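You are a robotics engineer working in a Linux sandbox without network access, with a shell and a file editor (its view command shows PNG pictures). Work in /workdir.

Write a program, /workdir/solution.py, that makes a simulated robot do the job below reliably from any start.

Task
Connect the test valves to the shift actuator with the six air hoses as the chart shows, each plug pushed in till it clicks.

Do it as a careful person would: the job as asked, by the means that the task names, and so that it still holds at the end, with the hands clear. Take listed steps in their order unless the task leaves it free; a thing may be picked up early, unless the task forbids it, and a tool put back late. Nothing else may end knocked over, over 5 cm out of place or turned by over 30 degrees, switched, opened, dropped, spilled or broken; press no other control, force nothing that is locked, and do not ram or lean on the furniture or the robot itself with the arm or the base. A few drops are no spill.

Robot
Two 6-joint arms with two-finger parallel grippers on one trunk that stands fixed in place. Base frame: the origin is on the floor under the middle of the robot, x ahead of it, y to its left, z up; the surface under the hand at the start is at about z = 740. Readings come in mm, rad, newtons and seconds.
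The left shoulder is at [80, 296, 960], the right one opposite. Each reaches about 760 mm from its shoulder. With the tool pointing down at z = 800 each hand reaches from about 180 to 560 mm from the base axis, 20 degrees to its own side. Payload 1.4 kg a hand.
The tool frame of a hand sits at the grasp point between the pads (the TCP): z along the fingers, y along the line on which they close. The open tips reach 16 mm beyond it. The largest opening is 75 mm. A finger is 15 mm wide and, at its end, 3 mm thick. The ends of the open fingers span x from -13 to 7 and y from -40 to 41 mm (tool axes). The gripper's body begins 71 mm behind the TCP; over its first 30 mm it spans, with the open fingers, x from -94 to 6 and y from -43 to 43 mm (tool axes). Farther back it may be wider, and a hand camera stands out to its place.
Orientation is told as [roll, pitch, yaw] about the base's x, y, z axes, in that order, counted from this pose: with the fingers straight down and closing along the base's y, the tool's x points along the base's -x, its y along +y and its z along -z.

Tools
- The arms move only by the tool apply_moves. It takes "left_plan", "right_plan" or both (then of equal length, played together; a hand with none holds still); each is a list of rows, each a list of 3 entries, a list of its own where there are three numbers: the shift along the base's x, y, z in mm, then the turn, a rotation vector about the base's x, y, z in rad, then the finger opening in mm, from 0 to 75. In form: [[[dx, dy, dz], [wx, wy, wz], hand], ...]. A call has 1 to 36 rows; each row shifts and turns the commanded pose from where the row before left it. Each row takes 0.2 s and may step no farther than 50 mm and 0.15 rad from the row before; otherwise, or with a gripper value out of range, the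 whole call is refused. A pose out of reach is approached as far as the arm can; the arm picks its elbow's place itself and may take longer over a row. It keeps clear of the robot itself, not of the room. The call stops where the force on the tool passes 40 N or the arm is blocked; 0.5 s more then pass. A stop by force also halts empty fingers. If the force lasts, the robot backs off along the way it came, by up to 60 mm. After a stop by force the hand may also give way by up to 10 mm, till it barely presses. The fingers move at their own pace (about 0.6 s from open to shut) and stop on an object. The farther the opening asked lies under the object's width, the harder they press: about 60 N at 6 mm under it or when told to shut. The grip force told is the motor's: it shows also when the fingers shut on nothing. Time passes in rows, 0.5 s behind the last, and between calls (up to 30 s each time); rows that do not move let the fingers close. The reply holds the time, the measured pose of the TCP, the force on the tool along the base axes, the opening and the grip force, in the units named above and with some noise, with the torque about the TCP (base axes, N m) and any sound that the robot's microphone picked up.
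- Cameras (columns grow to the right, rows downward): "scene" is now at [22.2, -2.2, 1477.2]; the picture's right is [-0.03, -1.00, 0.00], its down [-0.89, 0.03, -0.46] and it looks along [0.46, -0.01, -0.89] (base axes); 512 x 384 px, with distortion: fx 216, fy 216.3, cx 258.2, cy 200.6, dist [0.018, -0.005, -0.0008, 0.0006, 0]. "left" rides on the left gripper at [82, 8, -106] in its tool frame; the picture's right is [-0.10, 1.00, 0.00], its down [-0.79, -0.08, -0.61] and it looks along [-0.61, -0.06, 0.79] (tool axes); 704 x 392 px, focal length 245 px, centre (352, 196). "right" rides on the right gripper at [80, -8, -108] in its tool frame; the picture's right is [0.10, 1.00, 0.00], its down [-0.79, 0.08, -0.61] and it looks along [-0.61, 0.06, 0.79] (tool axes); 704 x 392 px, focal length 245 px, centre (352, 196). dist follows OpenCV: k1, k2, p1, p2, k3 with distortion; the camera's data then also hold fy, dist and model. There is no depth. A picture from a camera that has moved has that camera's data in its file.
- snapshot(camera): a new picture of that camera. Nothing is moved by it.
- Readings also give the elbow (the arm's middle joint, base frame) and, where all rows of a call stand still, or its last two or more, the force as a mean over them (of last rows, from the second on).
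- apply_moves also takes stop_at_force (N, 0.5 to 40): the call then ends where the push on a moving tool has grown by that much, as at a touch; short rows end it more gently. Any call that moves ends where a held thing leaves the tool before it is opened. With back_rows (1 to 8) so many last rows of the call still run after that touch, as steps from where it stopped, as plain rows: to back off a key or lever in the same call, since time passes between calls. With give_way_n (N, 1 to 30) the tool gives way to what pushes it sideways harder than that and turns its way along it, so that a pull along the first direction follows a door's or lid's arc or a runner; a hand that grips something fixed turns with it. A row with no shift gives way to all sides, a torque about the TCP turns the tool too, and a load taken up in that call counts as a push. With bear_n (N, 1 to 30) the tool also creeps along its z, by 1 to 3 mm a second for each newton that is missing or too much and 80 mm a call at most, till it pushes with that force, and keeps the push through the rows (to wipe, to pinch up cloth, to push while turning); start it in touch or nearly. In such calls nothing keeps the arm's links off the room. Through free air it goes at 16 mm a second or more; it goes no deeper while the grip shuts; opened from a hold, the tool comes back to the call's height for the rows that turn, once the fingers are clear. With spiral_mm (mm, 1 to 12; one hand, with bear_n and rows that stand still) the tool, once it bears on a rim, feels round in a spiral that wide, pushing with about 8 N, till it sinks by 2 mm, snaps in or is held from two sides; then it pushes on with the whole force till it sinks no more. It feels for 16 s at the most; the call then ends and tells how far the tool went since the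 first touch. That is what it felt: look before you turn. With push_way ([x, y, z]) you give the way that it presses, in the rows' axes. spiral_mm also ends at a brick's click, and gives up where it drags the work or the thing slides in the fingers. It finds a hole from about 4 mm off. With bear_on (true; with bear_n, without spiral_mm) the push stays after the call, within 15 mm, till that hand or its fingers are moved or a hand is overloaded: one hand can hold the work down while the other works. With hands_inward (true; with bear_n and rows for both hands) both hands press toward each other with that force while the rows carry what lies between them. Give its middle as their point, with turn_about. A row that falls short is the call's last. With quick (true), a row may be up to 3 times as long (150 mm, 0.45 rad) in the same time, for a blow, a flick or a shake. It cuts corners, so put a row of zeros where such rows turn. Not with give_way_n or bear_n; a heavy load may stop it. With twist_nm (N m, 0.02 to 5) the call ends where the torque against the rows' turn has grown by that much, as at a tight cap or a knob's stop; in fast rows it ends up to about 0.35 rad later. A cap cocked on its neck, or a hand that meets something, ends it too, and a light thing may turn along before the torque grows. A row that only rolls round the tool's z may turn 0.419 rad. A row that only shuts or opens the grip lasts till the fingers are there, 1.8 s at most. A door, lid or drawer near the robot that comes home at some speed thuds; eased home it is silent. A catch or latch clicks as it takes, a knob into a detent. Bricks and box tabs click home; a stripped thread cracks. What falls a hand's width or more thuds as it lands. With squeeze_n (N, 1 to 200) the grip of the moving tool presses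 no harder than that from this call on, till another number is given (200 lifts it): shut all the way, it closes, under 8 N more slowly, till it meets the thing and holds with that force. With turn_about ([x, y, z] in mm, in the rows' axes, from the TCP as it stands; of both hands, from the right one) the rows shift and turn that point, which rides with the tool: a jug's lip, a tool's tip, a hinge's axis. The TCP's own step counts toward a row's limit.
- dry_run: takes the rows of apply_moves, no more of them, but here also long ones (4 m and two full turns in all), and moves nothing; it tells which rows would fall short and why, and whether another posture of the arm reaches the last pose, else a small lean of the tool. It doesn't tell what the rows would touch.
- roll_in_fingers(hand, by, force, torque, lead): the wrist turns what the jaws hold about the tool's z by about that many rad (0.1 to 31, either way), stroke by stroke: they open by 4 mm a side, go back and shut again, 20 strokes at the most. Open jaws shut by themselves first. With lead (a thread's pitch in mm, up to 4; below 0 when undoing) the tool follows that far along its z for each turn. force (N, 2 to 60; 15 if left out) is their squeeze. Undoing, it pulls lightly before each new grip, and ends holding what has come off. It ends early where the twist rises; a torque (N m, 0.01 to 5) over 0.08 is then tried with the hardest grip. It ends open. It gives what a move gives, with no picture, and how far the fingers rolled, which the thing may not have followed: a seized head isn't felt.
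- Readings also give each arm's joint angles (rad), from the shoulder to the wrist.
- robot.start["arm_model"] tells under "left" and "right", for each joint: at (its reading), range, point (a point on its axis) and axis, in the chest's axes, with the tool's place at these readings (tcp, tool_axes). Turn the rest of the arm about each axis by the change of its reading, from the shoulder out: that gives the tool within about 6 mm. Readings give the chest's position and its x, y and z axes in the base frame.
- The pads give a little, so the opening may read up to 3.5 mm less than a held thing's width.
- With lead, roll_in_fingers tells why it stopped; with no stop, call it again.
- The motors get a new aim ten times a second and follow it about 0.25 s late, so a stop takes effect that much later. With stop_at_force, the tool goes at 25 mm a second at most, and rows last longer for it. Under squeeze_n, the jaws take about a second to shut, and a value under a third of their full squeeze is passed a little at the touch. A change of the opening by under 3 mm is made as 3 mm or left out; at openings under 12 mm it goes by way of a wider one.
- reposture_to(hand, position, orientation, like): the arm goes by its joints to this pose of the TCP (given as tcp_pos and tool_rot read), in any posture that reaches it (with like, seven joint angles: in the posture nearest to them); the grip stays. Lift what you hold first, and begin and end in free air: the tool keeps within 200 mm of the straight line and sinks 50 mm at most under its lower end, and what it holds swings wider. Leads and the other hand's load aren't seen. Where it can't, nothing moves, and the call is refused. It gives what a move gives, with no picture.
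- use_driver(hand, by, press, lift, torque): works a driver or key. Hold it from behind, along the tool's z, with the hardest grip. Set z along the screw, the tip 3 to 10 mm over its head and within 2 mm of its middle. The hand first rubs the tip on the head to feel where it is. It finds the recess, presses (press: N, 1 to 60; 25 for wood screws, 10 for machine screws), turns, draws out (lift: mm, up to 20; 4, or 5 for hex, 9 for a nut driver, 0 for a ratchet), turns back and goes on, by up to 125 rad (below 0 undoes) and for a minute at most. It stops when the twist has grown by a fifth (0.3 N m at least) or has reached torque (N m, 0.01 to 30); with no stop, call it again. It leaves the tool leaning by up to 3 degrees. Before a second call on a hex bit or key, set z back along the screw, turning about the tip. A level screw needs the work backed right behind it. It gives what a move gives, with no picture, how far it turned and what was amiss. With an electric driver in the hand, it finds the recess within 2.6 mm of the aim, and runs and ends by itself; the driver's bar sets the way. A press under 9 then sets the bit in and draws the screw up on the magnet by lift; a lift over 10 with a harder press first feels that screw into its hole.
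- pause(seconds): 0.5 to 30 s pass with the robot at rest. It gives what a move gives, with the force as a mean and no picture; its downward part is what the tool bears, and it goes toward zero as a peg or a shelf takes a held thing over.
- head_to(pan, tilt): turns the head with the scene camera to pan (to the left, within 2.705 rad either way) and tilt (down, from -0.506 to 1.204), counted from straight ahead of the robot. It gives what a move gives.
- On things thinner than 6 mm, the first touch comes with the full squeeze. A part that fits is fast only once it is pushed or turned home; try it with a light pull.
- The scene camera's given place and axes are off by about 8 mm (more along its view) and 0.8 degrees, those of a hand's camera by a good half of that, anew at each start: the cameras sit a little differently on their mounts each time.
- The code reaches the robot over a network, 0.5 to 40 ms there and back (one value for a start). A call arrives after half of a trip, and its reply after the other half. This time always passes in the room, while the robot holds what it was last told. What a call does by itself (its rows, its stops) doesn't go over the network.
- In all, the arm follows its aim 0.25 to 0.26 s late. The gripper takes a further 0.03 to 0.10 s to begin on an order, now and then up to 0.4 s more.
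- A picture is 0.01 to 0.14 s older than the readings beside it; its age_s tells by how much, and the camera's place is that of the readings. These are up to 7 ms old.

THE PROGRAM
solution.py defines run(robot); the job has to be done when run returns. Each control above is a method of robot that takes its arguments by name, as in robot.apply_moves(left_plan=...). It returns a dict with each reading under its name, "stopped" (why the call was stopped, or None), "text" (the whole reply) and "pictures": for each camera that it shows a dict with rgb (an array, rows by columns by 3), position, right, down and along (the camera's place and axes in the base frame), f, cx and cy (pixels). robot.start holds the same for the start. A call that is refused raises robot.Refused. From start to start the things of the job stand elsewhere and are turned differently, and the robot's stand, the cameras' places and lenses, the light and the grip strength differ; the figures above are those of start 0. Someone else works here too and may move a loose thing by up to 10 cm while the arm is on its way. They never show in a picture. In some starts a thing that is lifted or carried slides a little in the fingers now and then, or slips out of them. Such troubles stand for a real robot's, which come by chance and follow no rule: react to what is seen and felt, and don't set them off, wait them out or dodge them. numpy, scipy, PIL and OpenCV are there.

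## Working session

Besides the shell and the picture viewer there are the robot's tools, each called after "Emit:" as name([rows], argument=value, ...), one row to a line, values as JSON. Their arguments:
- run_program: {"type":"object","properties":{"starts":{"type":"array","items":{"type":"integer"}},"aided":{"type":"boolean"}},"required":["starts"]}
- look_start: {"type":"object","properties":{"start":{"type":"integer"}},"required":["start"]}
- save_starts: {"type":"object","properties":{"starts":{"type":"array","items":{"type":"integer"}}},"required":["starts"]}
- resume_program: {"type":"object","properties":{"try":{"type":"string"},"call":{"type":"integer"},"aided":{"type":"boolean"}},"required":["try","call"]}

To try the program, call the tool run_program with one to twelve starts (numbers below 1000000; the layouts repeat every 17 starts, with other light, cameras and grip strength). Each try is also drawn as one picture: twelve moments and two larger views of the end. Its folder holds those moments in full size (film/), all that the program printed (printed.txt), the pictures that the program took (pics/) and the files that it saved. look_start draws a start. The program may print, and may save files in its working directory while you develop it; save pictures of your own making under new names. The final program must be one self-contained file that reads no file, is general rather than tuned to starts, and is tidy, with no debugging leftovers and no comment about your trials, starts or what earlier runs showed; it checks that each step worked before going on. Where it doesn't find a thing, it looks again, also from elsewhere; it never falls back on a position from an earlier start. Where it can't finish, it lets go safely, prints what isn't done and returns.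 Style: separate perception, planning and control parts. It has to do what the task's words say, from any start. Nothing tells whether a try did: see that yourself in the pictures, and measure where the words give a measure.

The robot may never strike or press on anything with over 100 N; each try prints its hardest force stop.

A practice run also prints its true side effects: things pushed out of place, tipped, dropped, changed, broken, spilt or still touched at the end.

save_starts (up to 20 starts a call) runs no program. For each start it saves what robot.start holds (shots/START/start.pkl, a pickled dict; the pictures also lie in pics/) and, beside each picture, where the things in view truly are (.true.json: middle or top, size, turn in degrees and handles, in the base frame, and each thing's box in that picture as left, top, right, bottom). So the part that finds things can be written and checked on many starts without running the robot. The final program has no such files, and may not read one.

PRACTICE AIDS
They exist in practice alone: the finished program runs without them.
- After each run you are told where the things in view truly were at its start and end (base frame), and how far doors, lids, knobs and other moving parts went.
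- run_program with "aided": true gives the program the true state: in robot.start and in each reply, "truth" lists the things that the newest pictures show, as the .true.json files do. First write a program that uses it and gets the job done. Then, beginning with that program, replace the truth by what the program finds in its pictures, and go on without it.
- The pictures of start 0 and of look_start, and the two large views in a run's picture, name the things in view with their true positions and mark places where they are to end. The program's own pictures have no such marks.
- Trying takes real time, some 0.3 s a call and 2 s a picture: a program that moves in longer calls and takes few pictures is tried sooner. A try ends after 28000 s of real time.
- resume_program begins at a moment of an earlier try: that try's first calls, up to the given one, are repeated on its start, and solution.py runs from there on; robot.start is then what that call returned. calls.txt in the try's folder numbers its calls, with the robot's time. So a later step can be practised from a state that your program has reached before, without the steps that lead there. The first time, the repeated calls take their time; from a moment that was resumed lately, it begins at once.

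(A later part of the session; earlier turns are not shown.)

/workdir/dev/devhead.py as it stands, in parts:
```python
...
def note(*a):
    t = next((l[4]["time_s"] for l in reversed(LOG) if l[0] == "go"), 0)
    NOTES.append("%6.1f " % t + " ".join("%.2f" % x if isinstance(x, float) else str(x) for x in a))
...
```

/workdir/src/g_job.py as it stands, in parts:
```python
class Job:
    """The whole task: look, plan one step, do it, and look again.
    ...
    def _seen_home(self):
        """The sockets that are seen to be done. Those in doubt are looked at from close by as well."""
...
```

View /workdir/v/m.png

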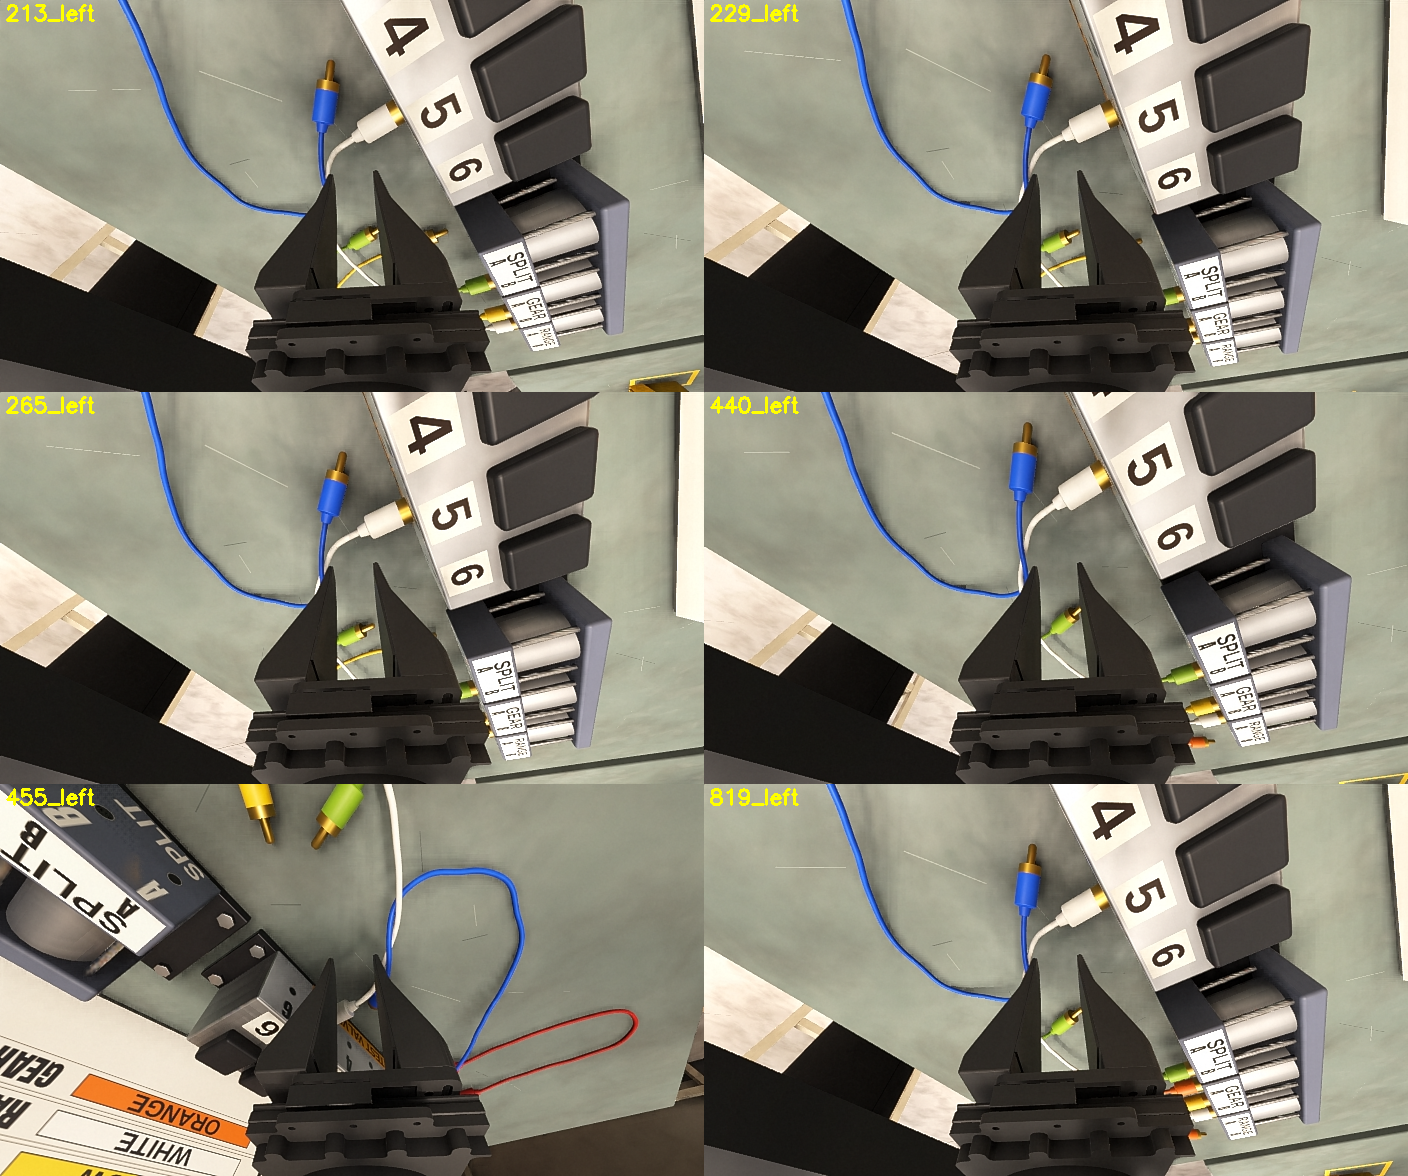

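```bash
cd /workdir && cat dev/build.py; cat src/c_trail.py; cat src/c_plug.py
```

```text
import sys,glob,re
# build.py final | dev [extra files]
mode=sys.argv[1]; parts=[open(f).read() for f in sorted(glob.glob('/workdir/src/*.py'))]
if mode=='dev': parts.insert(1,open('/workdir/dev/devhead.py').read()); parts+=[open(f).read() for f in sys.argv[2:]]
s=''.join(parts)
if mode=='final': s=''.join(l for l in s.splitlines(True) if not l.rstrip().endswith('#dev'))
open('/workdir/solution.py','w').write(s); compile(s,'solution.py','exec'); print(len(s.splitlines()),'lines')


class Overview:
    """The table as seen from above, put together from the pictures of both hands. Points are complex numbers."""

    CELL, CORNER, STRIDE = 1.5, -380 - 540j, 4
    POINTS = grid(np.arange(CORNER.real, 120, CELL), np.arange(CORNER.imag, 540, CELL), 3)
    BENDS = np.linspace(-0.45, 0.45, 7)

    def __init__(self, sights):
        self.maps = {colour: np.zeros(self.POINTS.shape[:2], np.float32) for colour in COLOURS}
        for sight in sights:
            eye, pixels = sight.camera[:3, 3], sight.picture.pixels(self.POINTS, sight.camera)
            shown = sight.picture.holds(pixels) & (self.POINTS[..., 1] * eye[1] >= 0) & ~behind_blocks(eye, self.POINTS)
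            for colour in COLOURS:
                self.maps[colour][shown] = sample(sight.maps[colour], pixels)[shown]
        self.maps["white"][self.POINTS[..., 0] < TABLE_EDGE + 12] = 0

    def _at(self, image, points):
        cells = (np.atleast_2d(points) - self.CORNER) / self.CELL
        return sample(image, np.stack([cells.real, cells.imag], -1)).reshape(np.shape(points))

    def _lines(self, colour):
        """The map of a colour without its broad patches."""
        disc = cv2.getStructuringElement(cv2.MORPH_ELLIPSE, (9, 9))
        return cv2.GaussianBlur(cv2.morphologyEx(self.maps[colour], cv2.MORPH_TOPHAT, disc), (0, 0), 0.7)

    def _follow(self, colour, start, headings=np.linspace(-np.pi, np.pi, 24)):
        """The smooth path from a point that keeps best to the lines of a colour and never meets itself."""
        lines, paths, merits = self._lines(colour), np.full((len(headings), 1), start), np.zeros(len(headings))
        best = 0.0, paths[0]
        for _ in range(420 // self.STRIDE):
            turned = headings[:, None] + self.BENDS
            points = paths[:, -1:] + self.STRIDE * np.exp(1j * turned)
            gains = (merits[:, None] + self._at(lines, points) - 0.15 - 2.5 * self.BENDS ** 2).ravel()
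            order, points, turned = np.argsort(-gains), points.ravel(), turned.ravel()
            cells = np.c_[points.real / 2.5, points.imag / 2.5, turned / 0.3][order].round() @ [1e6, 1e3, 1]
            kept = order[np.sort(np.unique(cells, return_index=True)[1])[:300]]
            paths, headings = np.c_[paths[kept // len(self.BENDS)], points[kept]], turned[kept]
            merits = gains[kept] - (np.abs(paths[:, :-4] - paths[:, -1:]) < 5).any(1)
            best = max(best, (merits.max(), paths[merits.argmax()]), key=lambda found: found[0])
        return best[1]

    def _surveyed(self, colour, path):
        points = np.interp(np.arange(0, len(path), 1 / self.STRIDE), range(len(path)), path)
        own, others = self._at(self.maps[colour], points), [other for other in COLOURS if other != colour]
        loads = []
        for other in others:
            above = np.maximum(self._at(self.maps[other], points) - own - 0.2, 0) * (own < 0.4)
            spans = ndimage.find_objects(ndimage.label(ndimage.maximum_filter1d(above, 9))[0])
            loads += [((span.start + span.stop) / 2, other) for span, in spans if above[span].sum() > 1]
        foreign = np.max([self.maps[other] for other in others], 0) - cv2.dilate(self.maps[colour], np.ones((3, 3)))
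        room = np.float32(ndimage.distance_transform_edt(foreign < 0.4)) * self.CELL
        bare = ndimage.uniform_filter1d(own, 15) > 0.3
        return Trail(np.c_[points.real, points.imag], loads, self._at(room, points) * bare)

    def trail(self, sighting):
        tail, backward = carry(sighting.plug, [-18, 0, 0]), heading_of(sighting.plug) + np.pi + self.BENDS
        return self._surveyed(sighting.colour, self._follow(sighting.colour, complex(*tail[:2]), backward))

    def hidden_plug(self, colour, mates):
        """The plug at that end of a hose which is farther from its plugs that show, or None if the hose doesn't."""
        lines = self._lines(colour)
        seed = complex(*cv2.minMaxLoc(lines * cv2.blur(lines, (21, 21)))[3]) * self.CELL + self.CORNER
        path = self._follow(colour, self._follow(colour, seed)[-1])
        if len(path) < 15:
            return None
        path = max(path, path[::-1], key=lambda way: sum(abs(way[0] - complex(*mate[:2, 3])) for mate in mates))
        heading = np.angle(path[0] - path[3])
        middle = path[0] + 15 * np.exp(1j * heading)
        return Sighting(colour, lying_at((middle.real, middle.imag), heading), 0.0, trail=self._surveyed(colour, path))


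# A plug's frame lies in the middle of its coloured body, with x toward the tip.
NOTHING, BRASS, PAINT = range(3)
PLUG_TIP, PLUG_RADIUS, STEM = 31.0, 8.0, 14.0
SEATED_X = STEM - PLUG_TIP
# The cylinders that make up a plug and the start of its hose: from x, to x, radius, stuff.
PLUG_PARTS = np.array([(17, 30, 2.5, BRASS), (11, 17, 7.8, BRASS), (-10.3, 11, 7.8, PAINT),
                       (-18, -10.3, 3.8, PAINT), (-45, -18, 2, PAINT)])


def plug_stuff(eye, points):
    """What of a plug is seen from `eye` toward the points, all in the plug's frame."""
    rays = (points - eye)[:, None]
    back, front, radius, stuff = PLUG_PARTS.T
    square = (rays[..., 1:] ** 2).sum(-1)
    nearest = -(rays[..., 1:] @ eye[1:]) / square
    depth = nearest ** 2 - (eye[1:] @ eye[1:] - radius ** 2) / square
    half = np.sqrt(np.maximum(depth, 0))
    ends = (np.array([back, front])[:, None] - eye[0]) / (rays[..., 0] + 1e-9)
    enter, leave = np.maximum(nearest - half, ends.min(0)), np.minimum(nearest + half, ends.max(0))
    enter[enter >= leave] = np.inf
    return np.where(np.isfinite(enter.min(1)), stuff[enter.argmin(1)], NOTHING).astype(int)


# Where edges can show, as x and radius; for the view from close behind also as the angle round from the near side.
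PLUG_SIDES = np.array([(x, 2.5) for x in range(19, 29, 2)] + [(x, 7.9) for x in range(-9, 17, 2)]
                      + [(-14, 3.7), (-16, 3.7)])
PLUG_RIMS = np.array([(17, 8.0), (11, 8.0), (-10.4, 7.7)])
CLOSE_RIMS = np.array([(x, 7.9, side * angle) for side in (-1, 1) for x, arc in (
    (16.5, (0.45, 1.0, 4)), (10.3, (0.1, 1.25, 7)), (-9.9, (1.3, 2.6, 8))) for angle in np.linspace(*arc)])
# A plug that tips in the fingers turns about this point.
PIVOT = pose(point=(15, 0, 10))
# Points on a plug, in the fan of ways by which its hose can leave it, beside it, and all round it.
PLUG_TOP = grid(np.arange(-9, 9), np.arange(-5, 6), 6)
PLUG_WAKE = np.array([[(x, share * (x + 12), -4) for x in range(-55, -28, 3)] for share in np.linspace(-0.5, 0.5, 21)])
PLUG_FLANKS = grid(np.arange(-18, 14), [-14, -12, 12, 14], 4)
PLUG_AROUND = grid(np.arange(-50, 55), np.arange(-24, 25), 0)


def on_cylinders(eye, x, radius, angle, lengthwise=False):
    """Points on a plug's edges, `angle` round from the side that faces the eye, and directions across them."""
    sine, cosine = np.sin(angle + np.arctan2(eye[1], eye[2])), np.cos(angle + np.arctan2(eye[1], eye[2]))
    points = np.stack([x, radius * sine, radius * cosine], 1)
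    along = np.where(np.reshape(lengthwise, (-1, 1)), [1, 0, 0], np.stack([0 * x, cosine, -sine], 1))
    normals = np.cross(along, points - eye)
    return points, normals / np.linalg.norm(normals, axis=1, keepdims=True)


def plug_outline(eye):
    """Points on the edges that show from `eye`, their outward directions, and the stuff inside and outside."""
    away = max(np.hypot(eye[1], eye[2]), 9.0)
    edges = [(x, radius, angle, 0) for x, radius in PLUG_RIMS for angle in np.linspace(-np.pi, np.pi, 33)[1:]]
    edges += [(x, radius, side * np.arccos(radius / away), 1) for x, radius in PLUG_SIDES for side in (-1, 1)]
    x, radius, angle, lengthwise = np.array(edges).T
    points, normals = on_cylinders(eye, x, radius, angle, lengthwise)
    inner, close, outer, beyond = (plug_stuff(eye, points + k * normals) for k in (-1.2, -0.4, 0.4, 1.2))
    keep = (close != outer) & (close == inner) & (outer == beyond) & ~((x == 17) & (np.abs(angle) < 0.3))
    normals[inner < outer] *= -1
    return points[keep], normals[keep], np.maximum(inner, outer)[keep], np.minimum(inner, outer)[keep]


def strongest_edges(steps, slopes, weights=1.0):
    """For each row of slopes, taken between the steps, where the steepest one lies and how steep it is."""
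    best = (slopes * weights)[:, 1:-1].argmax(1) + 1
    around = np.take_along_axis(slopes, best[:, None] + [-1, 0, 1], 1)
    offsets = 0.5 * np.clip([peak_offset(*three) for three in around], -1, 1)
    return steps[best + 1] + offsets, np.maximum(around[:, 1], 0)


COLOURS = ("blue", "green", "red", "yellow", "white", "orange")
# Mixes of red, green and blue in which each stuff is brighter than what lies round it, also in the shade.
TINTS = {"blue": (-1, 0, 1), "green": (-0.5, 1, -0.5), "red": (1, -1, 0), "yellow": (0, 1, -1),
         "white": (0, 0, 1), "orange": (1, -1, 0), "brass": (1, 0, -1)}


def colour_maps(rgb):
    """For each colour and for brass, how much each pixel looks like it. Brass is duller than yellow and orange,
    and the actuator is duller than blue."""
    hue, saturation, value = hsv_of(rgb)
    pale = saturation < 0.25
    usual = float(np.median(np.r_[value[:len(value) // 2][pale[:len(value) // 2]], 1.0]))
    bare = (pale & (np.abs(value - usual) < 0.25 * usual)).astype(np.float32)
    table = (cv2.blur(bare * value, (71, 71)) + 0.05 * usual) / (cv2.blur(bare, (71, 71)) + 0.05)
    bright = (value - table) / np.clip(1.02 - table, 0.02, 0.35 * table + 0.02)
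    vivid = np.clip((saturation - 0.25) / 0.25, 0, 1) * np.clip((value - 0.1) / 0.1, 0, 1)
    glare = np.clip((value - 0.93) / 0.05, 0, 1)
    shine = np.clip(bright - 0.5, glare, 1)
    bleached = glare * np.clip((140 - rgb[..., 1] + rgb[..., 2]) / 20, 0, 1)
    bands = {"red": (-15, 11), "orange": (14, 32 + 8 * shine + 22 * bleached), "yellow": (46 - 4 * shine, 64),
             "green": (66, 100), "blue": (200, 240), "brass": (32 + 8 * shine, 46 - 4 * shine)}
    maps = {name: vivid * np.clip(np.minimum(hue - low, high - hue) / 3 + 0.5, 0, 1)
            for name, (low, high) in bands.items()}
    maps["blue"] *= np.clip((saturation - 0.35) / 0.35, 0, 1)
    return dict(maps, white=(1 - vivid) * np.clip(bright, 0, 1))


def behind_blocks(eye, points):
    """Whether the blocks stand on these points or between them and the eye."""
    bounds = (np.array([[-3, -275, -1], [140, 275, 86]]) - eye) / (points[..., None, :] - eye + 1e-9)
    return bounds.min(-2).max(-1) < np.minimum(bounds.max(-2).min(-1), 1)


TABLE_GRID = grid(np.arange(-350, 150, 3), np.arange(-600, 600, 3), PLUG_RADIUS)


class Trail(NamedTuple):
    """The visible course of a hose from one plug on, a point for each mm. `loads` tells at which of them a hose
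    of which colour lies on it, and `room` how far the next other hose is, or 0 where this one is hidden."""
    points: np.ndarray
    loads: list
    room: np.ndarray


@dataclass(eq=False)
class Sighting:
    """A plug that stands in `socket`, or else lies on the table, perhaps under a hose of the colour `cover`.
    Without a score it is hidden, and only supposed to lie where its hose is last seen."""
    colour: str
    plug: np.ndarray
    score: float
    cover: str | None = None
    socket: float | None = None
    trail: Trail | None = None


class PlugSight:
    """Finds plugs in one picture. `camera` is the camera's pose in the frame that the plugs are given in."""

    def __init__(self, picture, camera):
        self.picture, self.camera = picture, camera
        self.rgb = picture.rgb.astype(np.float32)
        self.maps = colour_maps(self.rgb)

    def _outline(self, plug):
        """The outline's points, pixels, outward pixel steps for one mm, and the stuff inside and outside."""
        camera = inverse(plug) @ self.camera
        points, normals, inner, outer = plug_outline(camera[:3, 3])
        pixels = self.picture.pixels(points, camera)
        return points, pixels, self.picture.pixels(points + normals, camera) - pixels, inner, outer

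    def _contrast(self, colour, inside, outside, inner, outer):
        """How well the colours at these pixels, a row for each point of the outline, match the plug's."""
        paint, brass = (sample(self.maps[name], inside) - sample(self.maps[name], outside)
                        for name in (colour, "brass"))
        painted = np.where((outer == BRASS)[:, None], (paint - brass) / 2, paint)
        return np.where((inner == BRASS)[:, None], brass, painted)

    def slide(self, colour, plug, reach):
        """The best match of the outline within `reach` mm across the view: its score and the plug's pose."""
        _, pixels, out, inner, outer = self._outline(plug)
        depth = carry(inverse(self.camera), plug[:3, 3])[2]
        if depth < 40:
            return -1.0, plug
        steps = np.arange(-reach, reach + 0.1, 1.5 if reach > 3 else 1.0)
        shifts = np.stack(np.meshgrid(steps, steps), -1).reshape(-1, 2)
        spots = pixels[:, None] + shifts * self.picture.focal / depth
        scores = self._contrast(colour, spots - 1.8 * out[:, None], spots + 1.8 * out[:, None], inner, outer).mean(0)
        return scores.max(), nudged(plug, np.r_[self.camera[:3, :2] @ shifts[scores.argmax()], 0, 0, 0])

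    def _fitted(self, colour, expected, spread):
        """The pose that brings the outline onto the picture's edges. `spread` bounds its step from `expected`."""
        def moved(step):
            return expected @ nudged(np.eye(4), step)

        def misfit(step):
            return ((self.picture.pixels(points, inverse(moved(step)) @ self.camera) - edges) * across).sum(1) / noise

        step = np.zeros(6)
        for search in (3.0, 2.0, 1.5):
            points, pixels, out, inner, outer = self._outline(moved(step))
            across = out / np.linalg.norm(out, axis=1, keepdims=True)
            steps = np.arange(-search - 1, search + 1.1, 0.5)
            spots = pixels[:, None] + steps[:, None] * across[:, None]
            shades = sample(self.rgb, spots)
            fitting = self._contrast(colour, spots - 1.5 * across[:, None], spots + 1.5 * across[:, None], inner, outer)
            offsets, slopes = strongest_edges(steps, np.linalg.norm(shades[:, 2:] - shades[:, :-2], axis=-1),
                                              0.3 + np.maximum(fitting[:, 1:-1], 0))
            edges, noise = pixels + offsets[:, None] * across, (0.25 + 6 / (slopes + 0.1)) * search / 1.5
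            step, _ = robust_fit(misfit, step, spread, 1.5, np.zeros(6), 4)
        return moved(step)

    def on_table(self, colour, plug):
        """The score and pose of a plug that lies on the table about where `plug` shows."""
        eye = self.camera[:3, 3]
        ray = plug[:3, 3] - eye
        level = lying_at(eye + ray * (PLUG_RADIUS - eye[2]) / min(ray[2], -1.0), heading_of(plug))
        plug = self._fitted(colour, level, [8, 8, 0.7, 0.001, 0.01, 0.3])
        return self.slide(colour, plug, 0)[0], plug

    def _rims(self, plug):
        """The points, pixels and outward directions of the rims that show from close behind."""
        camera = inverse(plug) @ self.camera
        points, normals = on_cylinders(camera[:3, 3], *CLOSE_RIMS.T)
        normals *= np.sign((normals * points)[:, 1:].sum(1, keepdims=True))
        pixels = self.picture.pixels(points, camera)
        out = self.picture.pixels(points + normals, camera) - pixels
        return points, pixels, out / np.linalg.norm(out, axis=1, keepdims=True)

    def close_up(self, colour, expected, reach, spread, tilts=(0.0,)):
        """The score, pose and tilt of a plug between the fingers, within `reach` pixels of where it is expected.
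        The view from behind tells its tilt and its place along its axis only roughly: `spread` bounds the step."""
        brass, paint = (np.maximum(self.rgb @ np.float32(TINTS[name]), 0) for name in ("brass", colour))
        shifts = grid(*(np.arange(-r, r + 1) for r in reach), 0).reshape(-1, 3)[:, :2]

        def tint(spots):
            return np.where(CLOSE_RIMS[:, :1] > 15, sample(brass, spots), sample(paint, spots))

        def moved(step):
            return expected @ nudged(PIVOT, step[:6]) @ inverse(PIVOT)

        def best_shift(tilt):
            _, pixels, out = self._rims(moved(np.r_[0, 0, 0, 0, tilt, 0]))
            inside, outside = (tint((pixels + k * out)[:, None] + shifts) for k in (-1.5, 1.5))
            scores = np.clip((inside - outside) / (inside + outside + 20) / 0.4, -1, 1).mean(0)
            merits = scores + 0.5 * np.clip((inside - outside) / 150, -1, 1).mean(0)
            return merits.max(), scores[merits.argmax()], shifts[merits.argmax()], tilt

        def misfit(step):
            """The last entry of the step is by how many pixels the colour bleeds past the rims."""
            rims = self.picture.pixels(points, inverse(moved(step)) @ self.camera)
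            return (((rims - edges) * out).sum(1) + step[6]) / noise

        _, score, shift, tilt = max(map(best_shift, tilts), key=lambda found: found[0])
        shift = shift / self.picture.focal * carry(inverse(self.camera), expected[:3, 3])[2]
        step = np.r_[expected[:3, :3].T @ self.camera[:3, :2] @ shift, 0, tilt, 0, 0]
        centre = np.r_[0, 0, 0, 0, tilt * (len(tilts) == 1), 0, 0]
        bounds = [*spread, 0.001, 0.1 if len(tilts) > 1 else 0.005, 0.02, 1.0]
        for search in (2.5, 2.0, 1.5):
            points, pixels, out = self._rims(moved(step))
            steps = np.arange(-search - 1, search + 1.1, 0.5)
            tints = tint(pixels[:, None] + steps[:, None] * out[:, None])
            offsets, slopes = strongest_edges(steps, tints[:, :-2] - tints[:, 2:])
            edges, noise = pixels + offsets[:, None] * out, 0.25 + 3 / (slopes + 0.1)
            step, _ = robust_fit(misfit, step, bounds, 1.5, centre, 4)
        return score, moved(step), step[4]

    def _shown(self, colour, plug, points):
        """How much of a colour shows at these points of a plug's frame."""
        return sample(self.maps[colour], self.picture.pixels(carry(plug, points), self.camera))

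    def _lead(self, colour, plug):
        """How clearly a hose leaves the plug's tail, which tells it from the tip where that is hidden."""
        return self._shown(colour, plug, PLUG_WAKE).max(0).mean()

    def cover(self, colour, plug):
        """The colour of another hose that shows both on this plug and beside it, or None."""
        def share(other):
            return min(self._shown(other, plug, PLUG_TOP).mean(), 2 * self._shown(other, plug, PLUG_FLANKS).mean())

        likeliest = max((other for other in COLOURS if other != colour), key=share)
        return likeliest if share(likeliest) > 0.05 else None

    def clutter(self, colour, plug):
        """Which points of PLUG_AROUND are hidden by other hoses that reach beyond the plug, or by the blocks."""
        own, beside = self._shown(colour, plug, PLUG_AROUND), np.abs(PLUG_AROUND[..., 1]) > 10
        hoses = [cv2.blur(self._shown(other, plug, PLUG_AROUND) - own, (3, 3)) > 0.55 for other in COLOURS]
        blocks = behind_blocks(self.camera[:3, 3], carry(plug, PLUG_AROUND))
        return np.any([blocks, *(hose for hose in hoses if (hose & beside).sum() > 25)], 0)

    def hose_at(self, colour, hold):
        """The frame `hold` shifted sideways onto the hose of this colour that runs along its x, or None."""
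        offsets = np.arange(-15, 16)
        strips = grid(np.arange(-8, 9), offsets, 2 - PLUG_RADIUS)
        shown = ndimage.uniform_filter1d(self._shown(colour, hold, strips).mean(1), 3)
        return hold @ pose(point=(0, offsets[shown.argmax()], 0)) if shown.max() > 0.3 else None

    def in_socket(self, colour, socket):
        """The plug of this colour that stands in the socket, or None."""
        plugs = [shifted(seated_at(socket), x=-out) for out in range(-1, 12)]
        scores = [self.slide(colour, plug, 0)[0] for plug in plugs]
        plug = plugs[np.argmax(ndimage.gaussian_filter1d(scores, 1.0, mode="nearest"))]
        score = self.slide(colour, plug, 1)[0]
        if score < 0.35:
            return None
        return Sighting(colour, self._fitted(colour, plug, [4, 0.5] + [0.001] * 4), score, socket=socket)

    def find_lying(self, colour, near=None):
        """The plugs of this colour that show whole on the table, or on the part of it near a point."""
        blobs = cv2.blur(sample(self.maps[colour], self.picture.pixels(TABLE_GRID, self.camera)), (5, 5))
        blobs[behind_blocks(self.camera[:3, 3], TABLE_GRID)] = 0
        if near is not None:
            blobs[np.linalg.norm(TABLE_GRID - near, axis=-1) > 130] = 0
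        found = []
        for _ in range(8):
            _, strength, _, (u, v) = cv2.minMaxLoc(blobs)
            if strength < 0.42:
                break
            cv2.circle(blobs, (u, v), 6, 0, -1)
            trials = [self.slide(colour, lying_at(TABLE_GRID[v, u], heading), 7.5)
                      for heading in np.linspace(-np.pi, np.pi, 24, endpoint=False)]
            score, plug = max(trials, key=lambda trial: trial[0] + 0.25 * self._lead(colour, trial[1]))
            if score > 0.25:
                score, plug = self.on_table(colour, plug)
                if score > 0.35 and self.picture.holds(self._outline(plug)[1]).all():
                    found.append(Sighting(colour, plug, score, self.cover(colour, plug)))
        return distinct(found)


def lying_at(point, heading):
    return pose(turn([0, 0, heading]), [point[0], point[1], PLUG_RADIUS])


def seated_at(socket, roll=0.0):
    return pose(turn([roll, 0, 0]), [SEATED_X, socket, SOCKET_Z])


def heading_of(plug):
    return np.arctan2(plug[1, 0], plug[0, 0])


def apart(one, other):
    return np.linalg.norm(one[:3, 3] - other[:3, 3])


def distinct(sightings):
    """The best sighting of each plug, the clearest first."""
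    kept = []
    for sighting in sorted(sightings, key=lambda sighting: -sighting.score):
        if all(apart(sighting.plug, other.plug) > (20 if sighting.colour == other.colour else 12) for other in kept):
            kept.append(sighting)
    return kept
```

```bash
cd /workdir && cat src/e_arm.py; ls dev; cat dev/t64.py
```

```text
# ======================================================================================
# Control
# ======================================================================================

class Linkage:
    """Forward and inverse kinematics of one arm."""

    JOINTS = [0, 1, 3, 4, 5, 6]

    def __init__(self, model, chest):
        self.rest, self.limits, points, axes = (np.array(model[key], float)[self.JOINTS]
                                                for key in ("at", "range", "point", "axis"))
        self.twists = np.zeros((len(self.JOINTS), 4, 4))
        for twist, point, axis in zip(self.twists, carry(chest, points), axes):
            twist[:3, :3] = np.cross(np.eye(3), chest[:3, :3] @ unit(axis))
            twist[:3, 3] = -twist[:3, :3] @ point
        self.tool = chest @ pose(Rotation.from_matrix(np.array(model["tool_axes"]).T).as_matrix(), model["tcp"])

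    def _links(self, joints):
        """How each link has moved from where it is at the resting readings."""
        angles = (joints - self.rest)[:, None, None]
        turns = np.eye(4) + np.sin(angles) * self.twists + (1 - np.cos(angles)) * self.twists @ self.twists
        return np.array(list(accumulate(turns, np.matmul)))

    def forward(self, joints):
        return self._links(joints)[-1] @ self.tool

    def jacobian(self, joints):
        links = self._links(joints)
        twists = links @ self.twists @ np.linalg.inv(links)
        return np.hstack([(twists @ links[-1] @ self.tool)[:, :3, 3], twists[:, [2, 0, 1], [1, 2, 0]]]).T

    def solve(self, tool, start):
        """The joints near `start` that give this tool pose, or None."""
        joints, weights = np.array(start, float), np.repeat([0.004, 1.0], 3)
        for _ in range(40):
            error = step_between(self.forward(joints), tool) * weights
            if np.abs(error).max() < 2e-5:
                return joints
            slopes = self.jacobian(joints) * weights[:, None]
            change = np.linalg.solve(slopes.T @ slopes + 1e-5 * np.eye(6), slopes.T @ error)
            joints += change / max(1.0, np.abs(change).max() / 0.35)
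        return None

    def room(self, joints):
        """How far the joints are from the nearest end of their ranges."""
        return np.min([joints - self.limits[:, 0], self.limits[:, 1] - joints])

    def within(self, joints):
        return np.clip(joints, self.limits[:, 0] + 0.06, self.limits[:, 1] - 0.06)


class Calibration:
    """Learns from fixes on the socket faces where a hand's camera truly is at given joint readings."""

    SPREAD = np.r_[[0.035] * 6, 15, 15, 3, 0.03, [1.0] * 3, [0.008] * 3]
    SCATTER = np.diag(np.repeat([0.8, 0.003], 3) ** 2)

    def __init__(self, linkage, rig, mount):
        self.linkage, self.rough_rig, self.rough_mount = linkage, rig, mount
        self.views, self.rest = [], np.zeros(6)
        self._use(np.zeros(16))

    def _use(self, values):
        self.values, self.offsets = values, values[:6]
        self.base = inverse(nudged(self.rough_rig, np.r_[values[6:9], 0, 0, values[9]]))
        self.mount = nudged(self.rough_mount, values[10:])

    def _modelled(self, joints):
        return self.base @ self.linkage.forward(joints + self.offsets)

    def tool(self, joints):
        return nudged(self._modelled(joints), self.rest)

    def joints_for(self, tool, near):
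        joints = self.linkage.solve(inverse(self.base) @ nudged(tool, -self.rest), near + self.offsets)
        return None if joints is None else joints - self.offsets

    def learn(self, joints, fix):
        """Refits the model, with this fix in the place of older ones from nearly the same posture."""
        scatter = np.linalg.inv(fix.information + np.diag(np.repeat([30.0, 0.2], 3) ** -2)) + self.SCATTER
        self.views = [view for view in self.views if np.abs(view[0] - joints).max() > 0.15][-15:]
        self.views.append((joints, fix.camera, np.linalg.cholesky(np.linalg.inv(scatter)).T))

        def misfit(values):
            self._use(values)
            return np.concatenate([weight @ step_between(self._modelled(at) @ self.mount, camera)
                                   for at, camera, weight in self.views])

        self._use(robust_fit(misfit, self.values, self.SPREAD, 3.0, np.zeros(16), 4)[0])

    def follow(self, joints, fix):
        """Takes up what the model leaves over at this posture."""
        self.rest = step_between(self._modelled(joints), fix.camera @ inverse(self.mount))


class Halted(Exception):
    """A move was stopped before its end or could not be planned."""


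class Arm:
    """One arm with its gripper and camera. Tool poses are true ones, in the rig's frame once that is known."""

    STIFFNESS = np.array([80, 80, 80, 10, 10, 10]) * 1e3
    FRICTION = np.array([7, 21, 14, 16, 10.5, 8.5]) * 1e-3

    def __init__(self, robot, hand, tracker):
        start = robot.start
        self.robot, self.hand, self.tracker = robot, hand, tracker
        self.linkage = Linkage(start["arm_model"][hand], pose(np.array(start["chest axes"]).T, start["chest position"]))
        self.refer_to(np.eye(4))
        self.aim = self._read(start)
        self.opening, self.leaning, self.clicks, self.fix = 75.0, np.zeros(6), 0, None

    def refer_to(self, rig):
        self.calibration = Calibration(self.linkage, rig, nominal_mount(self.hand))

    @property
    def tool(self):
        return self.calibration.tool(self.joints)

    def _read(self, reply):
        axes = Rotation.from_euler("xyz", reply[self.hand + "_tool_rot"]).as_matrix() @ TOOL_DOWN
        reading = pose(axes, reply[self.hand + "_tcp_pos"])
        joints = np.array(reply[self.hand + "_joint angles"])[Linkage.JOINTS]
        exact = self.linkage.solve(reading, joints)
        self.joints = joints if exact is None else exact
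        self.width = reply[self.hand + "_gripper_width"]
        self.force = np.array(reply[self.hand + "_ft_force"])
        return reading

    def _send(self, aims):
        """Leads the commanded pose through these poses, one row each."""
        rows = []
        for aim in aims:
            step = step_between(self.aim, aim)
            count = int(max(np.linalg.norm(step[:3]) / 49, np.linalg.norm(step[3:]) / 0.148)) + 1
            rows += [[(step[:3] / count).tolist(), (step[3:] / count).tolist(), float(self.opening)]] * count
            self.aim = aim
        for first in range(0, len(rows), 36):
            try:
                reply = self.robot.apply_moves(**{self.hand + "_plan": rows[first:first + 36]})
            except self.robot.Refused as refusal:
                raise Halted(str(refusal)) from refusal
            reading = self._read(reply)
            self.clicks += "snap" in reply["text"]
            LOG.append(("go", self.hand, self.aim, self.joints, reply))  #dev
            if reply["stopped"]:
                self.aim, self.leaning = reading, np.zeros(6)
                raise Halted(reply["stopped"])

    def reaches(self, tool, bend=0.6):
        """Whether the arm gets to this pose with room in its joints, its elbow bent this much,
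        and the hand and its camera clear of the robot's body."""
        point, camera = carry(inverse(self.calibration.base) @ tool, [(0, 0, 0), self.calibration.mount[:3, 3]])
        if point[0] < 240 or camera[0] < 200 and camera[2] < 877:
            return False
        joints = self.calibration.joints_for(tool, self.linkage.rest)
        return joints is not None and self.linkage.room(joints) > 0.08 and joints[2] > bend

    def _joints_for(self, tool):
        joints = self.calibration.joints_for(tool, self.joints)
        if joints is None:
            raise Halted("a pose is out of reach")
        return self.linkage.within(joints)

    def _aim_at(self, joints, before):
        """The joint aims that bring the joints from `before` to these readings against their friction."""
        self.leaning = np.clip(self.leaning + (joints - before) / 0.0015, -1, 1)
        return joints + self.leaning * self.FRICTION

    def _travel(self, way, free):
        """Leads the joints through these readings. After a free move, the commanded pose is reckoned anew
        from where they came to rest, which takes up any load."""
        way = np.array([self.joints, *way])
        aims = [self._aim_at(joints, before) for before, joints in zip(way, way[1:])]
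        self._send([self.linkage.forward(aim) for aim in aims + aims[-1:]])
        if free:
            lag = aims[-1] - self.joints
            steady = (self.leaning * np.diff(way[-6:], axis=0) > 0).all(0)
            LOG.append(("land", self.hand, way[-1], self.joints, way[0], steady, self.leaning, lag.copy()))  #dev
            lag += 0.6 * steady * (self.leaning * self.FRICTION - lag)
            lag = np.clip(lag, -1.2 * self.FRICTION, 1.2 * self.FRICTION)
            self.leaning = np.clip(lag / self.FRICTION, -1, 1)
            self.aim = self.linkage.forward(self.joints + lag)

    def move(self, *tools, pace=40.0, free=True):
        """Goes straight from pose to pose, `pace` mm a row, easing out. `free` tells that nothing is to be touched."""
        way, start = [self.joints], self.tool
        for tool in tools:
            step = step_between(start, tool)
            length = max(np.linalg.norm(step[:3]), 300 * np.linalg.norm(step[3:]), 0.1)
            left, stride = [0.0], 1.5 if tool is tools[-1] else pace
            while left[0] + stride < length:
                left, stride = [left[0] + stride, *left], min(2.4 * stride, pace)
            for distance in left:
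                joints = self.calibration.joints_for(nudged(start, (1 - distance / length) * step), way[-1])
                if joints is not None:
                    way.append(self.linkage.within(joints))
            start = tool
        if joints is None:
            raise Halted("a pose is out of reach")
        self._travel(way[1:], free)

    def approach(self, tool, direction):
        """Comes to a pose by a short run-up in which every joint moves, so that its friction is known."""
        goal = self._joints_for(tool)
        run = goal - self._joints_for(shifted(tool, *(-6 * direction)))
        run = np.copysign(np.maximum(np.abs(run), 0.5 * self.FRICTION), run)
        self._travel([goal - share * run for share in (1, 1, 0.7, 0.45, 0.25, 0.1, 0)], True)
        note("approach", step_between(self.tool, tool)[:3], (goal - self.joints) * 1e3)  #dev

    def press(self, tool, at, forces):
        """Aims so far beyond this pose that the point `at` pushes along x with one force after the other."""
        joints = self._joints_for(tool)
        wrench = np.r_[1, 0, 0, np.cross(at - tool[:3, 3], [1, 0, 0])]
        give = self.linkage.jacobian(joints + self.calibration.offsets).T @ wrench / self.STIFFNESS
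        aim = self._aim_at(joints, self.joints)
        self._send([self.linkage.forward(self.linkage.within(aim + force * give)) for force in forces])

    def grip(self, opening):
        self.opening = opening
        self._send([self.aim] * 3)

    def look(self, learn=True, fix=True):
        """Takes a picture, and sets the arm's own pose right by the socket faces where they show."""
        reply = self.robot.snapshot(camera=self.hand)
        picture, calibration = Picture(reply["pictures"][self.hand]), self.calibration
        expected = self.tool @ calibration.mount
        self.fix = fix = self.tracker.locate(picture, expected, len(calibration.views) >= 3) if fix else None
        if fix:
            if learn:
                calibration.learn(self.joints, fix)
            calibration.follow(self.joints, fix)
        LOG.append(("snap", self.hand, reply, self.joints, expected, fix, self.tool @ calibration.mount, calibration.mount))  #dev
        self.truth = reply.get("truth")  #dev
        note("look", len(LOG), fix and (fix.marks, step_between(expected, fix.camera) * DEG))  #dev
        return PlugSight(picture, self.tool @ calibration.mount)
avg.npy
ba0.py
base.py
build.py
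charts.pkl
chk.py
crop.py
cyc.pkl
devhead.py
ed.py
exp_push.py
exp_script.py
face0.py
face1.py
face2.py
final_est.pkl
final_views.pkl
held.pkl
held.py
held2.pkl
held3.pkl
ins.py
kin0.py
kin1.py
kin2.py
mkcyc.py
mkheld.py
mkheld2.py
mkheld3.py
mkset.py
mont.py
plan_sim.py
pp.py
r56.npy
seat.py
set.pkl
solution_final_040.py
src_015
src_016
src_024
src_026
src_029
src_031
src_034
src_037
src_038
src_pre_tidy
stats.py
steps.py
steps_old.py
strip.py
sum.py
t1.py
t10.py
t11.py
t12.py
t13.py
t14.py
t15.py
t16.py
t17.py
t18.py
t19.py
t2.py
t20.py
t21.py
t22.py
t23.py
t24.py
t25.py
t26.py
t27.py
t28.py
t3.py
t30.py
t31.py
t32.py
t33.py
t34.py
t35.py
t36.py
t4.py
t40.py
t41.py
t42.py
t43.py
t44.py
t45.py
t46.py
t47.py
t48.py
t49.py
t5.py
t50.py
t51.py
t52.py
t53.py
t54.py
t55.py
t56.py
t57.py
t58.py
t59.py
t6.py
t60.py
t61.py
t62.py
t63.py
t64.py
t65.py
t66.py
t67.py
t68.py
t69.py
t7.py
t70.py
t71.py
t72.py
t73.py
t74.py
t75.py
t76.py
t8.py
t9.py
tips.pkl
tr.py
trouble.py
util.py
v.py
views.pkl
views2.pkl
x1.py
x1b.py
x2b.py
x2s.py
x3.py
x4.py
x5.py
x6.py
x7.py
x8.py
x9.py
zoom.py
# t64.py RUN:n,n ... : offline planning on logged pictures
exec(open('/workdir/dev/base.py').read())
CH={'blue':(250.,-51.),'green':(210.,-131.),'red':(170.,-89.),'yellow':(130.,-211.),'white':(90.,-249.),'orange':(50.,-169.)}
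class R: pass
def job_at(run,n):
    st,log=read_log(run); r=R(); r.start=st; j=Job(r); j.chart=CH
    for h in j.hands.values(): h.refer_to(RIG0)
    blocks=open(f'runs/{run}/notes.txt').read().split(' STEP ')[1:]; C=cycles(run)
    for (snaps,l),b in list(zip(C,blocks))[:n]:
        if l[4] is not None and 'TROUBLE' not in b: j.seated.add(l[4])
    snaps=C[n][0]; pairs=iter([[PlugSight(pic_of(l),l[6]) for l in snaps[i:i+2]] for i in range(0,len(snaps),2)]+[[]]*5)
    j._sights=lambda lookout: next(pairs)
    return j
if __name__=='__main__':
  for a in sys.argv[1:]:
    run,ns=a.split(':')
    for n in map(int,ns.split(',')):
        j=job_at(run,n); NOTES.clear(); t=time.time(); L=j._loose_plugs(); t1=time.time()
        P=Planner(CH,j.hands); s=P.next_step(L,j.seated)
        print(run,n,'%.1f %.1fs'%(t1-t,time.time()-t1),len(j.seated),s and (s.hand,s.sighting.colour,s.socket,s.target[:2,3],s.refuge is not None and s.refuge[:2,3],s.hold is not None and s.hold[:2,3]))
        for x in NOTES:
            if 'loose' not in x: print('   ',x[7:])
```

```bash
cd /workdir && cat dev/devhead.py dev/base.py; sed -n 170,184p runs/040_start682/calls.txt
cat > dev/x_resume.py <<'E'

_work = Job.work
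def _w(self):
    self.seated = self._seen_home()
    for y in self.seated: self.pushes[y] = 1
    note("seeded", sorted(self.seated))
    _work(self)
Job.work = _w
Job.STEPS = 4
E
python dev/build.py dev dev/x_resume.py
```

```text
import pickle as _pickle, time as _time
np.set_printoptions(suppress=True, linewidth=220, precision=1)
LOG = []
NOTES = []
DEG = np.array([1, 1, 1, 57.3, 57.3, 57.3])
def note(*a):
    t = next((l[4]["time_s"] for l in reversed(LOG) if l[0] == "go"), 0)
    NOTES.append("%6.1f " % t + " ".join("%.2f" % x if isinstance(x, float) else str(x) for x in a))
def dump(robot):
    open("notes.txt", "w").write("\n".join(NOTES) + "\n")
    import dataclasses
    out = []
    for l in LOG:
        l = [dataclasses.asdict(x) if dataclasses.is_dataclass(x) else x for x in l]
        if l[0] == "snap":
            l[2] = dict(l[2], pictures={k: dict(p, rgb=cv2.imencode(".png", np.ascontiguousarray(p["rgb"]))[1]) for k, p in l[2]["pictures"].items()})
        out.append(l)
    _pickle.dump((robot.start, out), open("log.pkl", "wb"))
def extra(text):
    return [l for l in text.split("\n") if not l.startswith(("left", "right", "chest", "head", "time", "stops so"))]
def true_plugs(truth,col): return [pose(turn([0,0,np.radians(t['yaw']+90)])@turn([0,np.radians(90-t['tilt']),0]),np.array(t['centre'])-[515,0,740])@pose(point=(-10,0,0)) for t in truth or () if t['name']==col+' hose plug']
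import pickle,json,time,glob,sys,os
for _f in sorted(glob.glob('/workdir/src/*.py')): exec(open(_f).read())
exec(open('/workdir/dev/devhead.py').read())
RIG0=pose(point=(515,0,740))
def load(f):
    j=json.load(open(f[:-4]+'.json')); j['rgb']=cv2.imread(f)[...,::-1]; return Picture(j)
def draw(pic,px,col=(255,0,255),r=30,s=6,c=None,im=None):
    c=np.round(px.mean(0) if c is None else c).astype(int)
    if im is None: im=cv2.resize(cv2.getRectSubPix(pic.rgb[...,::-1].copy(),(2*r+1,2*r+1),(float(c[0]),float(c[1]))),None,fx=s,fy=s,interpolation=cv2.INTER_CUBIC)
    for p in px: cv2.circle(im,tuple(int(v) for v in np.round((p-c+r+.5)*s-.5)),1,col,-1)
    return im
def tile(ims,cols,out,flip=True):
    ims=[i[::-1,::-1] if flip else i for i in ims]
    while len(ims)%cols: ims.append(ims[0]*0)
    cv2.imwrite(out,np.vstack([np.hstack(ims[i:i+cols]) for i in range(0,len(ims),cols)]))

def read_log(run):
    st,log=pickle.load(open(f'/workdir/runs/{run}/log.pkl','rb')); return st,log
def pic_of(l):
    p=list(l[2]['pictures'].values())[0]; return Picture(dict(p,rgb=cv2.imdecode(p['rgb'],1)))

def cycles(run):
    """For each planning cycle the lookout snapshots (in pairs) and the step that followed."""
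    st,log=read_log(run); out=[]; snaps=[]
    for a,b in zip(log,log[1:]):
        if a[0]==b[0]=='snap' and a[1]=='left' and b[1]=='right': snaps+=[a,b]
        if b[0]=='step' and snaps: out.append((snaps,b)); snaps=[]
    return out+([(snaps,None)] if len(snaps)>=4 else [])
170 304.4 s apply_moves
171 305.9 s apply_moves
172 307.6 s apply_moves
173 310.1 s apply_moves
174 312.6 s apply_moves
175 312.7 s snapshot
176 313.0 s snapshot
177 315.0 s apply_moves
178 316.8 s apply_moves
179 316.8 s snapshot
180 317.1 s snapshot
181 328.3 s apply_moves
182 335.2 s apply_moves
183 335.2 s snapshot
184 336.4 s apply_moves
2067 lines
```

Emit:
resume_program(try="040_start682", call=174, aided=true)

```text
start 682: the program crashed; ended at 313 s after 0 calls; force stops 0; side effects: none; picture: runs/041_start682/film.png
truly, at the start (base frame, mm): blue air hose middle [301.0, 136.0, 744.0]; blue hose plug middle [421.0, 216.0, 748.0], turned -70.0 degrees; blue hose plug middle [420.0, 137.0, 748.0], turned -70.0 degrees; green air hose middle [287.0, -45.0, 744.0]; green hose plug middle [420.0, -29.0, 748.0], turned -98.0 degrees; green hose plug middle [406.0, -103.0, 748.0], turned -101.0 degrees; red air hose middle [341.0, 315.0, 743.0]; red hose plug middle [469.0, 355.0, 748.0], turned -90.0 degrees; red hose plug middle [469.0, 275.0, 748.0], turned -90.0 degrees; yellow air hose middle [348.0, -102.0, 743.0]; yellow hose plug middle [477.0, -67.0, 748.0], turned -93.0 degrees; yellow hose plug middle [474.0, -147.0, 748.0], turned -93.0 degrees; white air hose middle [307.0, 48.0, 744.0]; white hose plug middle [429.0, 91.0, 748.0], turned -86.0 degrees; white hose plug middle [440.0, 15.0, 748.0], turned -90.0 degrees; orange air hose middle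 [275.0, -233.0, 743.0]
truly, at the end (base frame, mm): blue air hose middle [397.0, 130.0, 756.0]; blue hose plug middle [508.0, 250.0, 780.0], turned -90.0 degrees; blue hose plug middle [476.0, 118.0, 751.0], turned -33.0 degrees; green air hose middle [348.0, -111.0, 751.0]; green hose plug middle [423.0, -26.0, 748.0], turned -83.0 degrees; green hose plug middle [508.0, -131.0, 780.0], turned -90.0 degrees; red air hose middle [341.0, 315.0, 743.0]; red hose plug middle [469.0, 355.0, 748.0], turned -90.0 degrees; red hose plug middle [469.0, 275.0, 748.0], turned -90.0 degrees; yellow air hose middle [369.0, -146.0, 750.0]; yellow hose plug middle [477.0, -67.0, 748.0], turned -90.0 degrees; yellow hose plug middle [508.0, -211.0, 780.0], turned -90.0 degrees; white air hose middle [421.0, -75.0, 767.0]; white hose plug middle [508.0, 90.0, 780.0], turned -90.0 degrees; white hose plug middle [508.0, -249.0, 780.0], turned -90.0 degrees; orange air hose middle [275.0, -233.0, 743.0]
Traceback (most recent call last):
  File "solution.py", line 2051, in run
    job.prepare()
    ~~~~~~~~~~~^^
  File "solution.py", line 1916, in prepare
    rig = self._find_rig()
  File "solution.py", line 1890, in _find_rig
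    rig = find_rig(Picture(self.robot.start["pictures"]["scene"]))
                           ~~~~~~~~~~~~~~~~~~~~~~~~~~~~^^^^^^^^^
KeyError: 'scene'
```

```bash
cd /workdir && cat >> dev/x_resume.py <<'E'
_fr = Job._find_rig
def _f(self):
    self.robot.start["pictures"]["scene"] = self.robot.snapshot(camera="scene")["pictures"]["scene"]
    return _fr(self)
Job._find_rig = _f
E
python dev/build.py dev dev/x_resume.py
```

```text
2072 lines
```

Emit:
resume_program(try="040_start682", call=174, aided=true)

```text
start 682: the program ran to its end; ended at 559 s after 112 calls; force stops 0; side effects: none; picture: runs/042_start682/film.png
truly, at the start (base frame, mm): blue air hose middle [301.0, 136.0, 744.0]; blue hose plug middle [421.0, 216.0, 748.0], turned -70.0 degrees; blue hose plug middle [420.0, 137.0, 748.0], turned -70.0 degrees; green air hose middle [287.0, -45.0, 744.0]; green hose plug middle [420.0, -29.0, 748.0], turned -98.0 degrees; green hose plug middle [406.0, -103.0, 748.0], turned -101.0 degrees; red air hose middle [341.0, 315.0, 743.0]; red hose plug middle [469.0, 355.0, 748.0], turned -90.0 degrees; red hose plug middle [469.0, 275.0, 748.0], turned -90.0 degrees; yellow air hose middle [348.0, -102.0, 743.0]; yellow hose plug middle [477.0, -67.0, 748.0], turned -93.0 degrees; yellow hose plug middle [474.0, -147.0, 748.0], turned -93.0 degrees; white air hose middle [307.0, 48.0, 744.0]; white hose plug middle [429.0, 91.0, 748.0], turned -86.0 degrees; white hose plug middle [440.0, 15.0, 748.0], turned -90.0 degrees; orange air hose middle [275.0, -233.0, 743.0]
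truly, at the end (base frame, mm): blue air hose middle [397.0, 130.0, 756.0]; blue hose plug middle [508.0, 250.0, 780.0], turned -90.0 degrees; blue hose plug middle [476.0, 118.0, 751.0], turned -33.0 degrees; green air hose middle [348.0, -111.0, 751.0]; green hose plug middle [423.0, -26.0, 748.0], turned -83.0 degrees; green hose plug middle [508.0, -131.0, 780.0], turned -90.0 degrees; red air hose middle [341.0, 315.0, 743.0]; red hose plug middle [469.0, 355.0, 748.0], turned -90.0 degrees; red hose plug middle [469.0, 275.0, 748.0], turned -90.0 degrees; yellow air hose middle [369.0, -146.0, 750.0]; yellow hose plug middle [477.0, -67.0, 748.0], turned -90.0 degrees; yellow hose plug middle [508.0, -211.0, 780.0], turned -90.0 degrees; white air hose middle [421.0, -75.0, 767.0]; white hose plug middle [508.0, 90.0, 780.0], turned -90.0 degrees; white hose plug middle [508.0, -249.0, 780.0], turned -90.0 degrees; orange air hose middle [275.0, -233.0, 743.0]
Not seen to be connected: valve 2, valve 3, valve 4, valve 6, SPLIT A, SPLIT B, GEAR B
```

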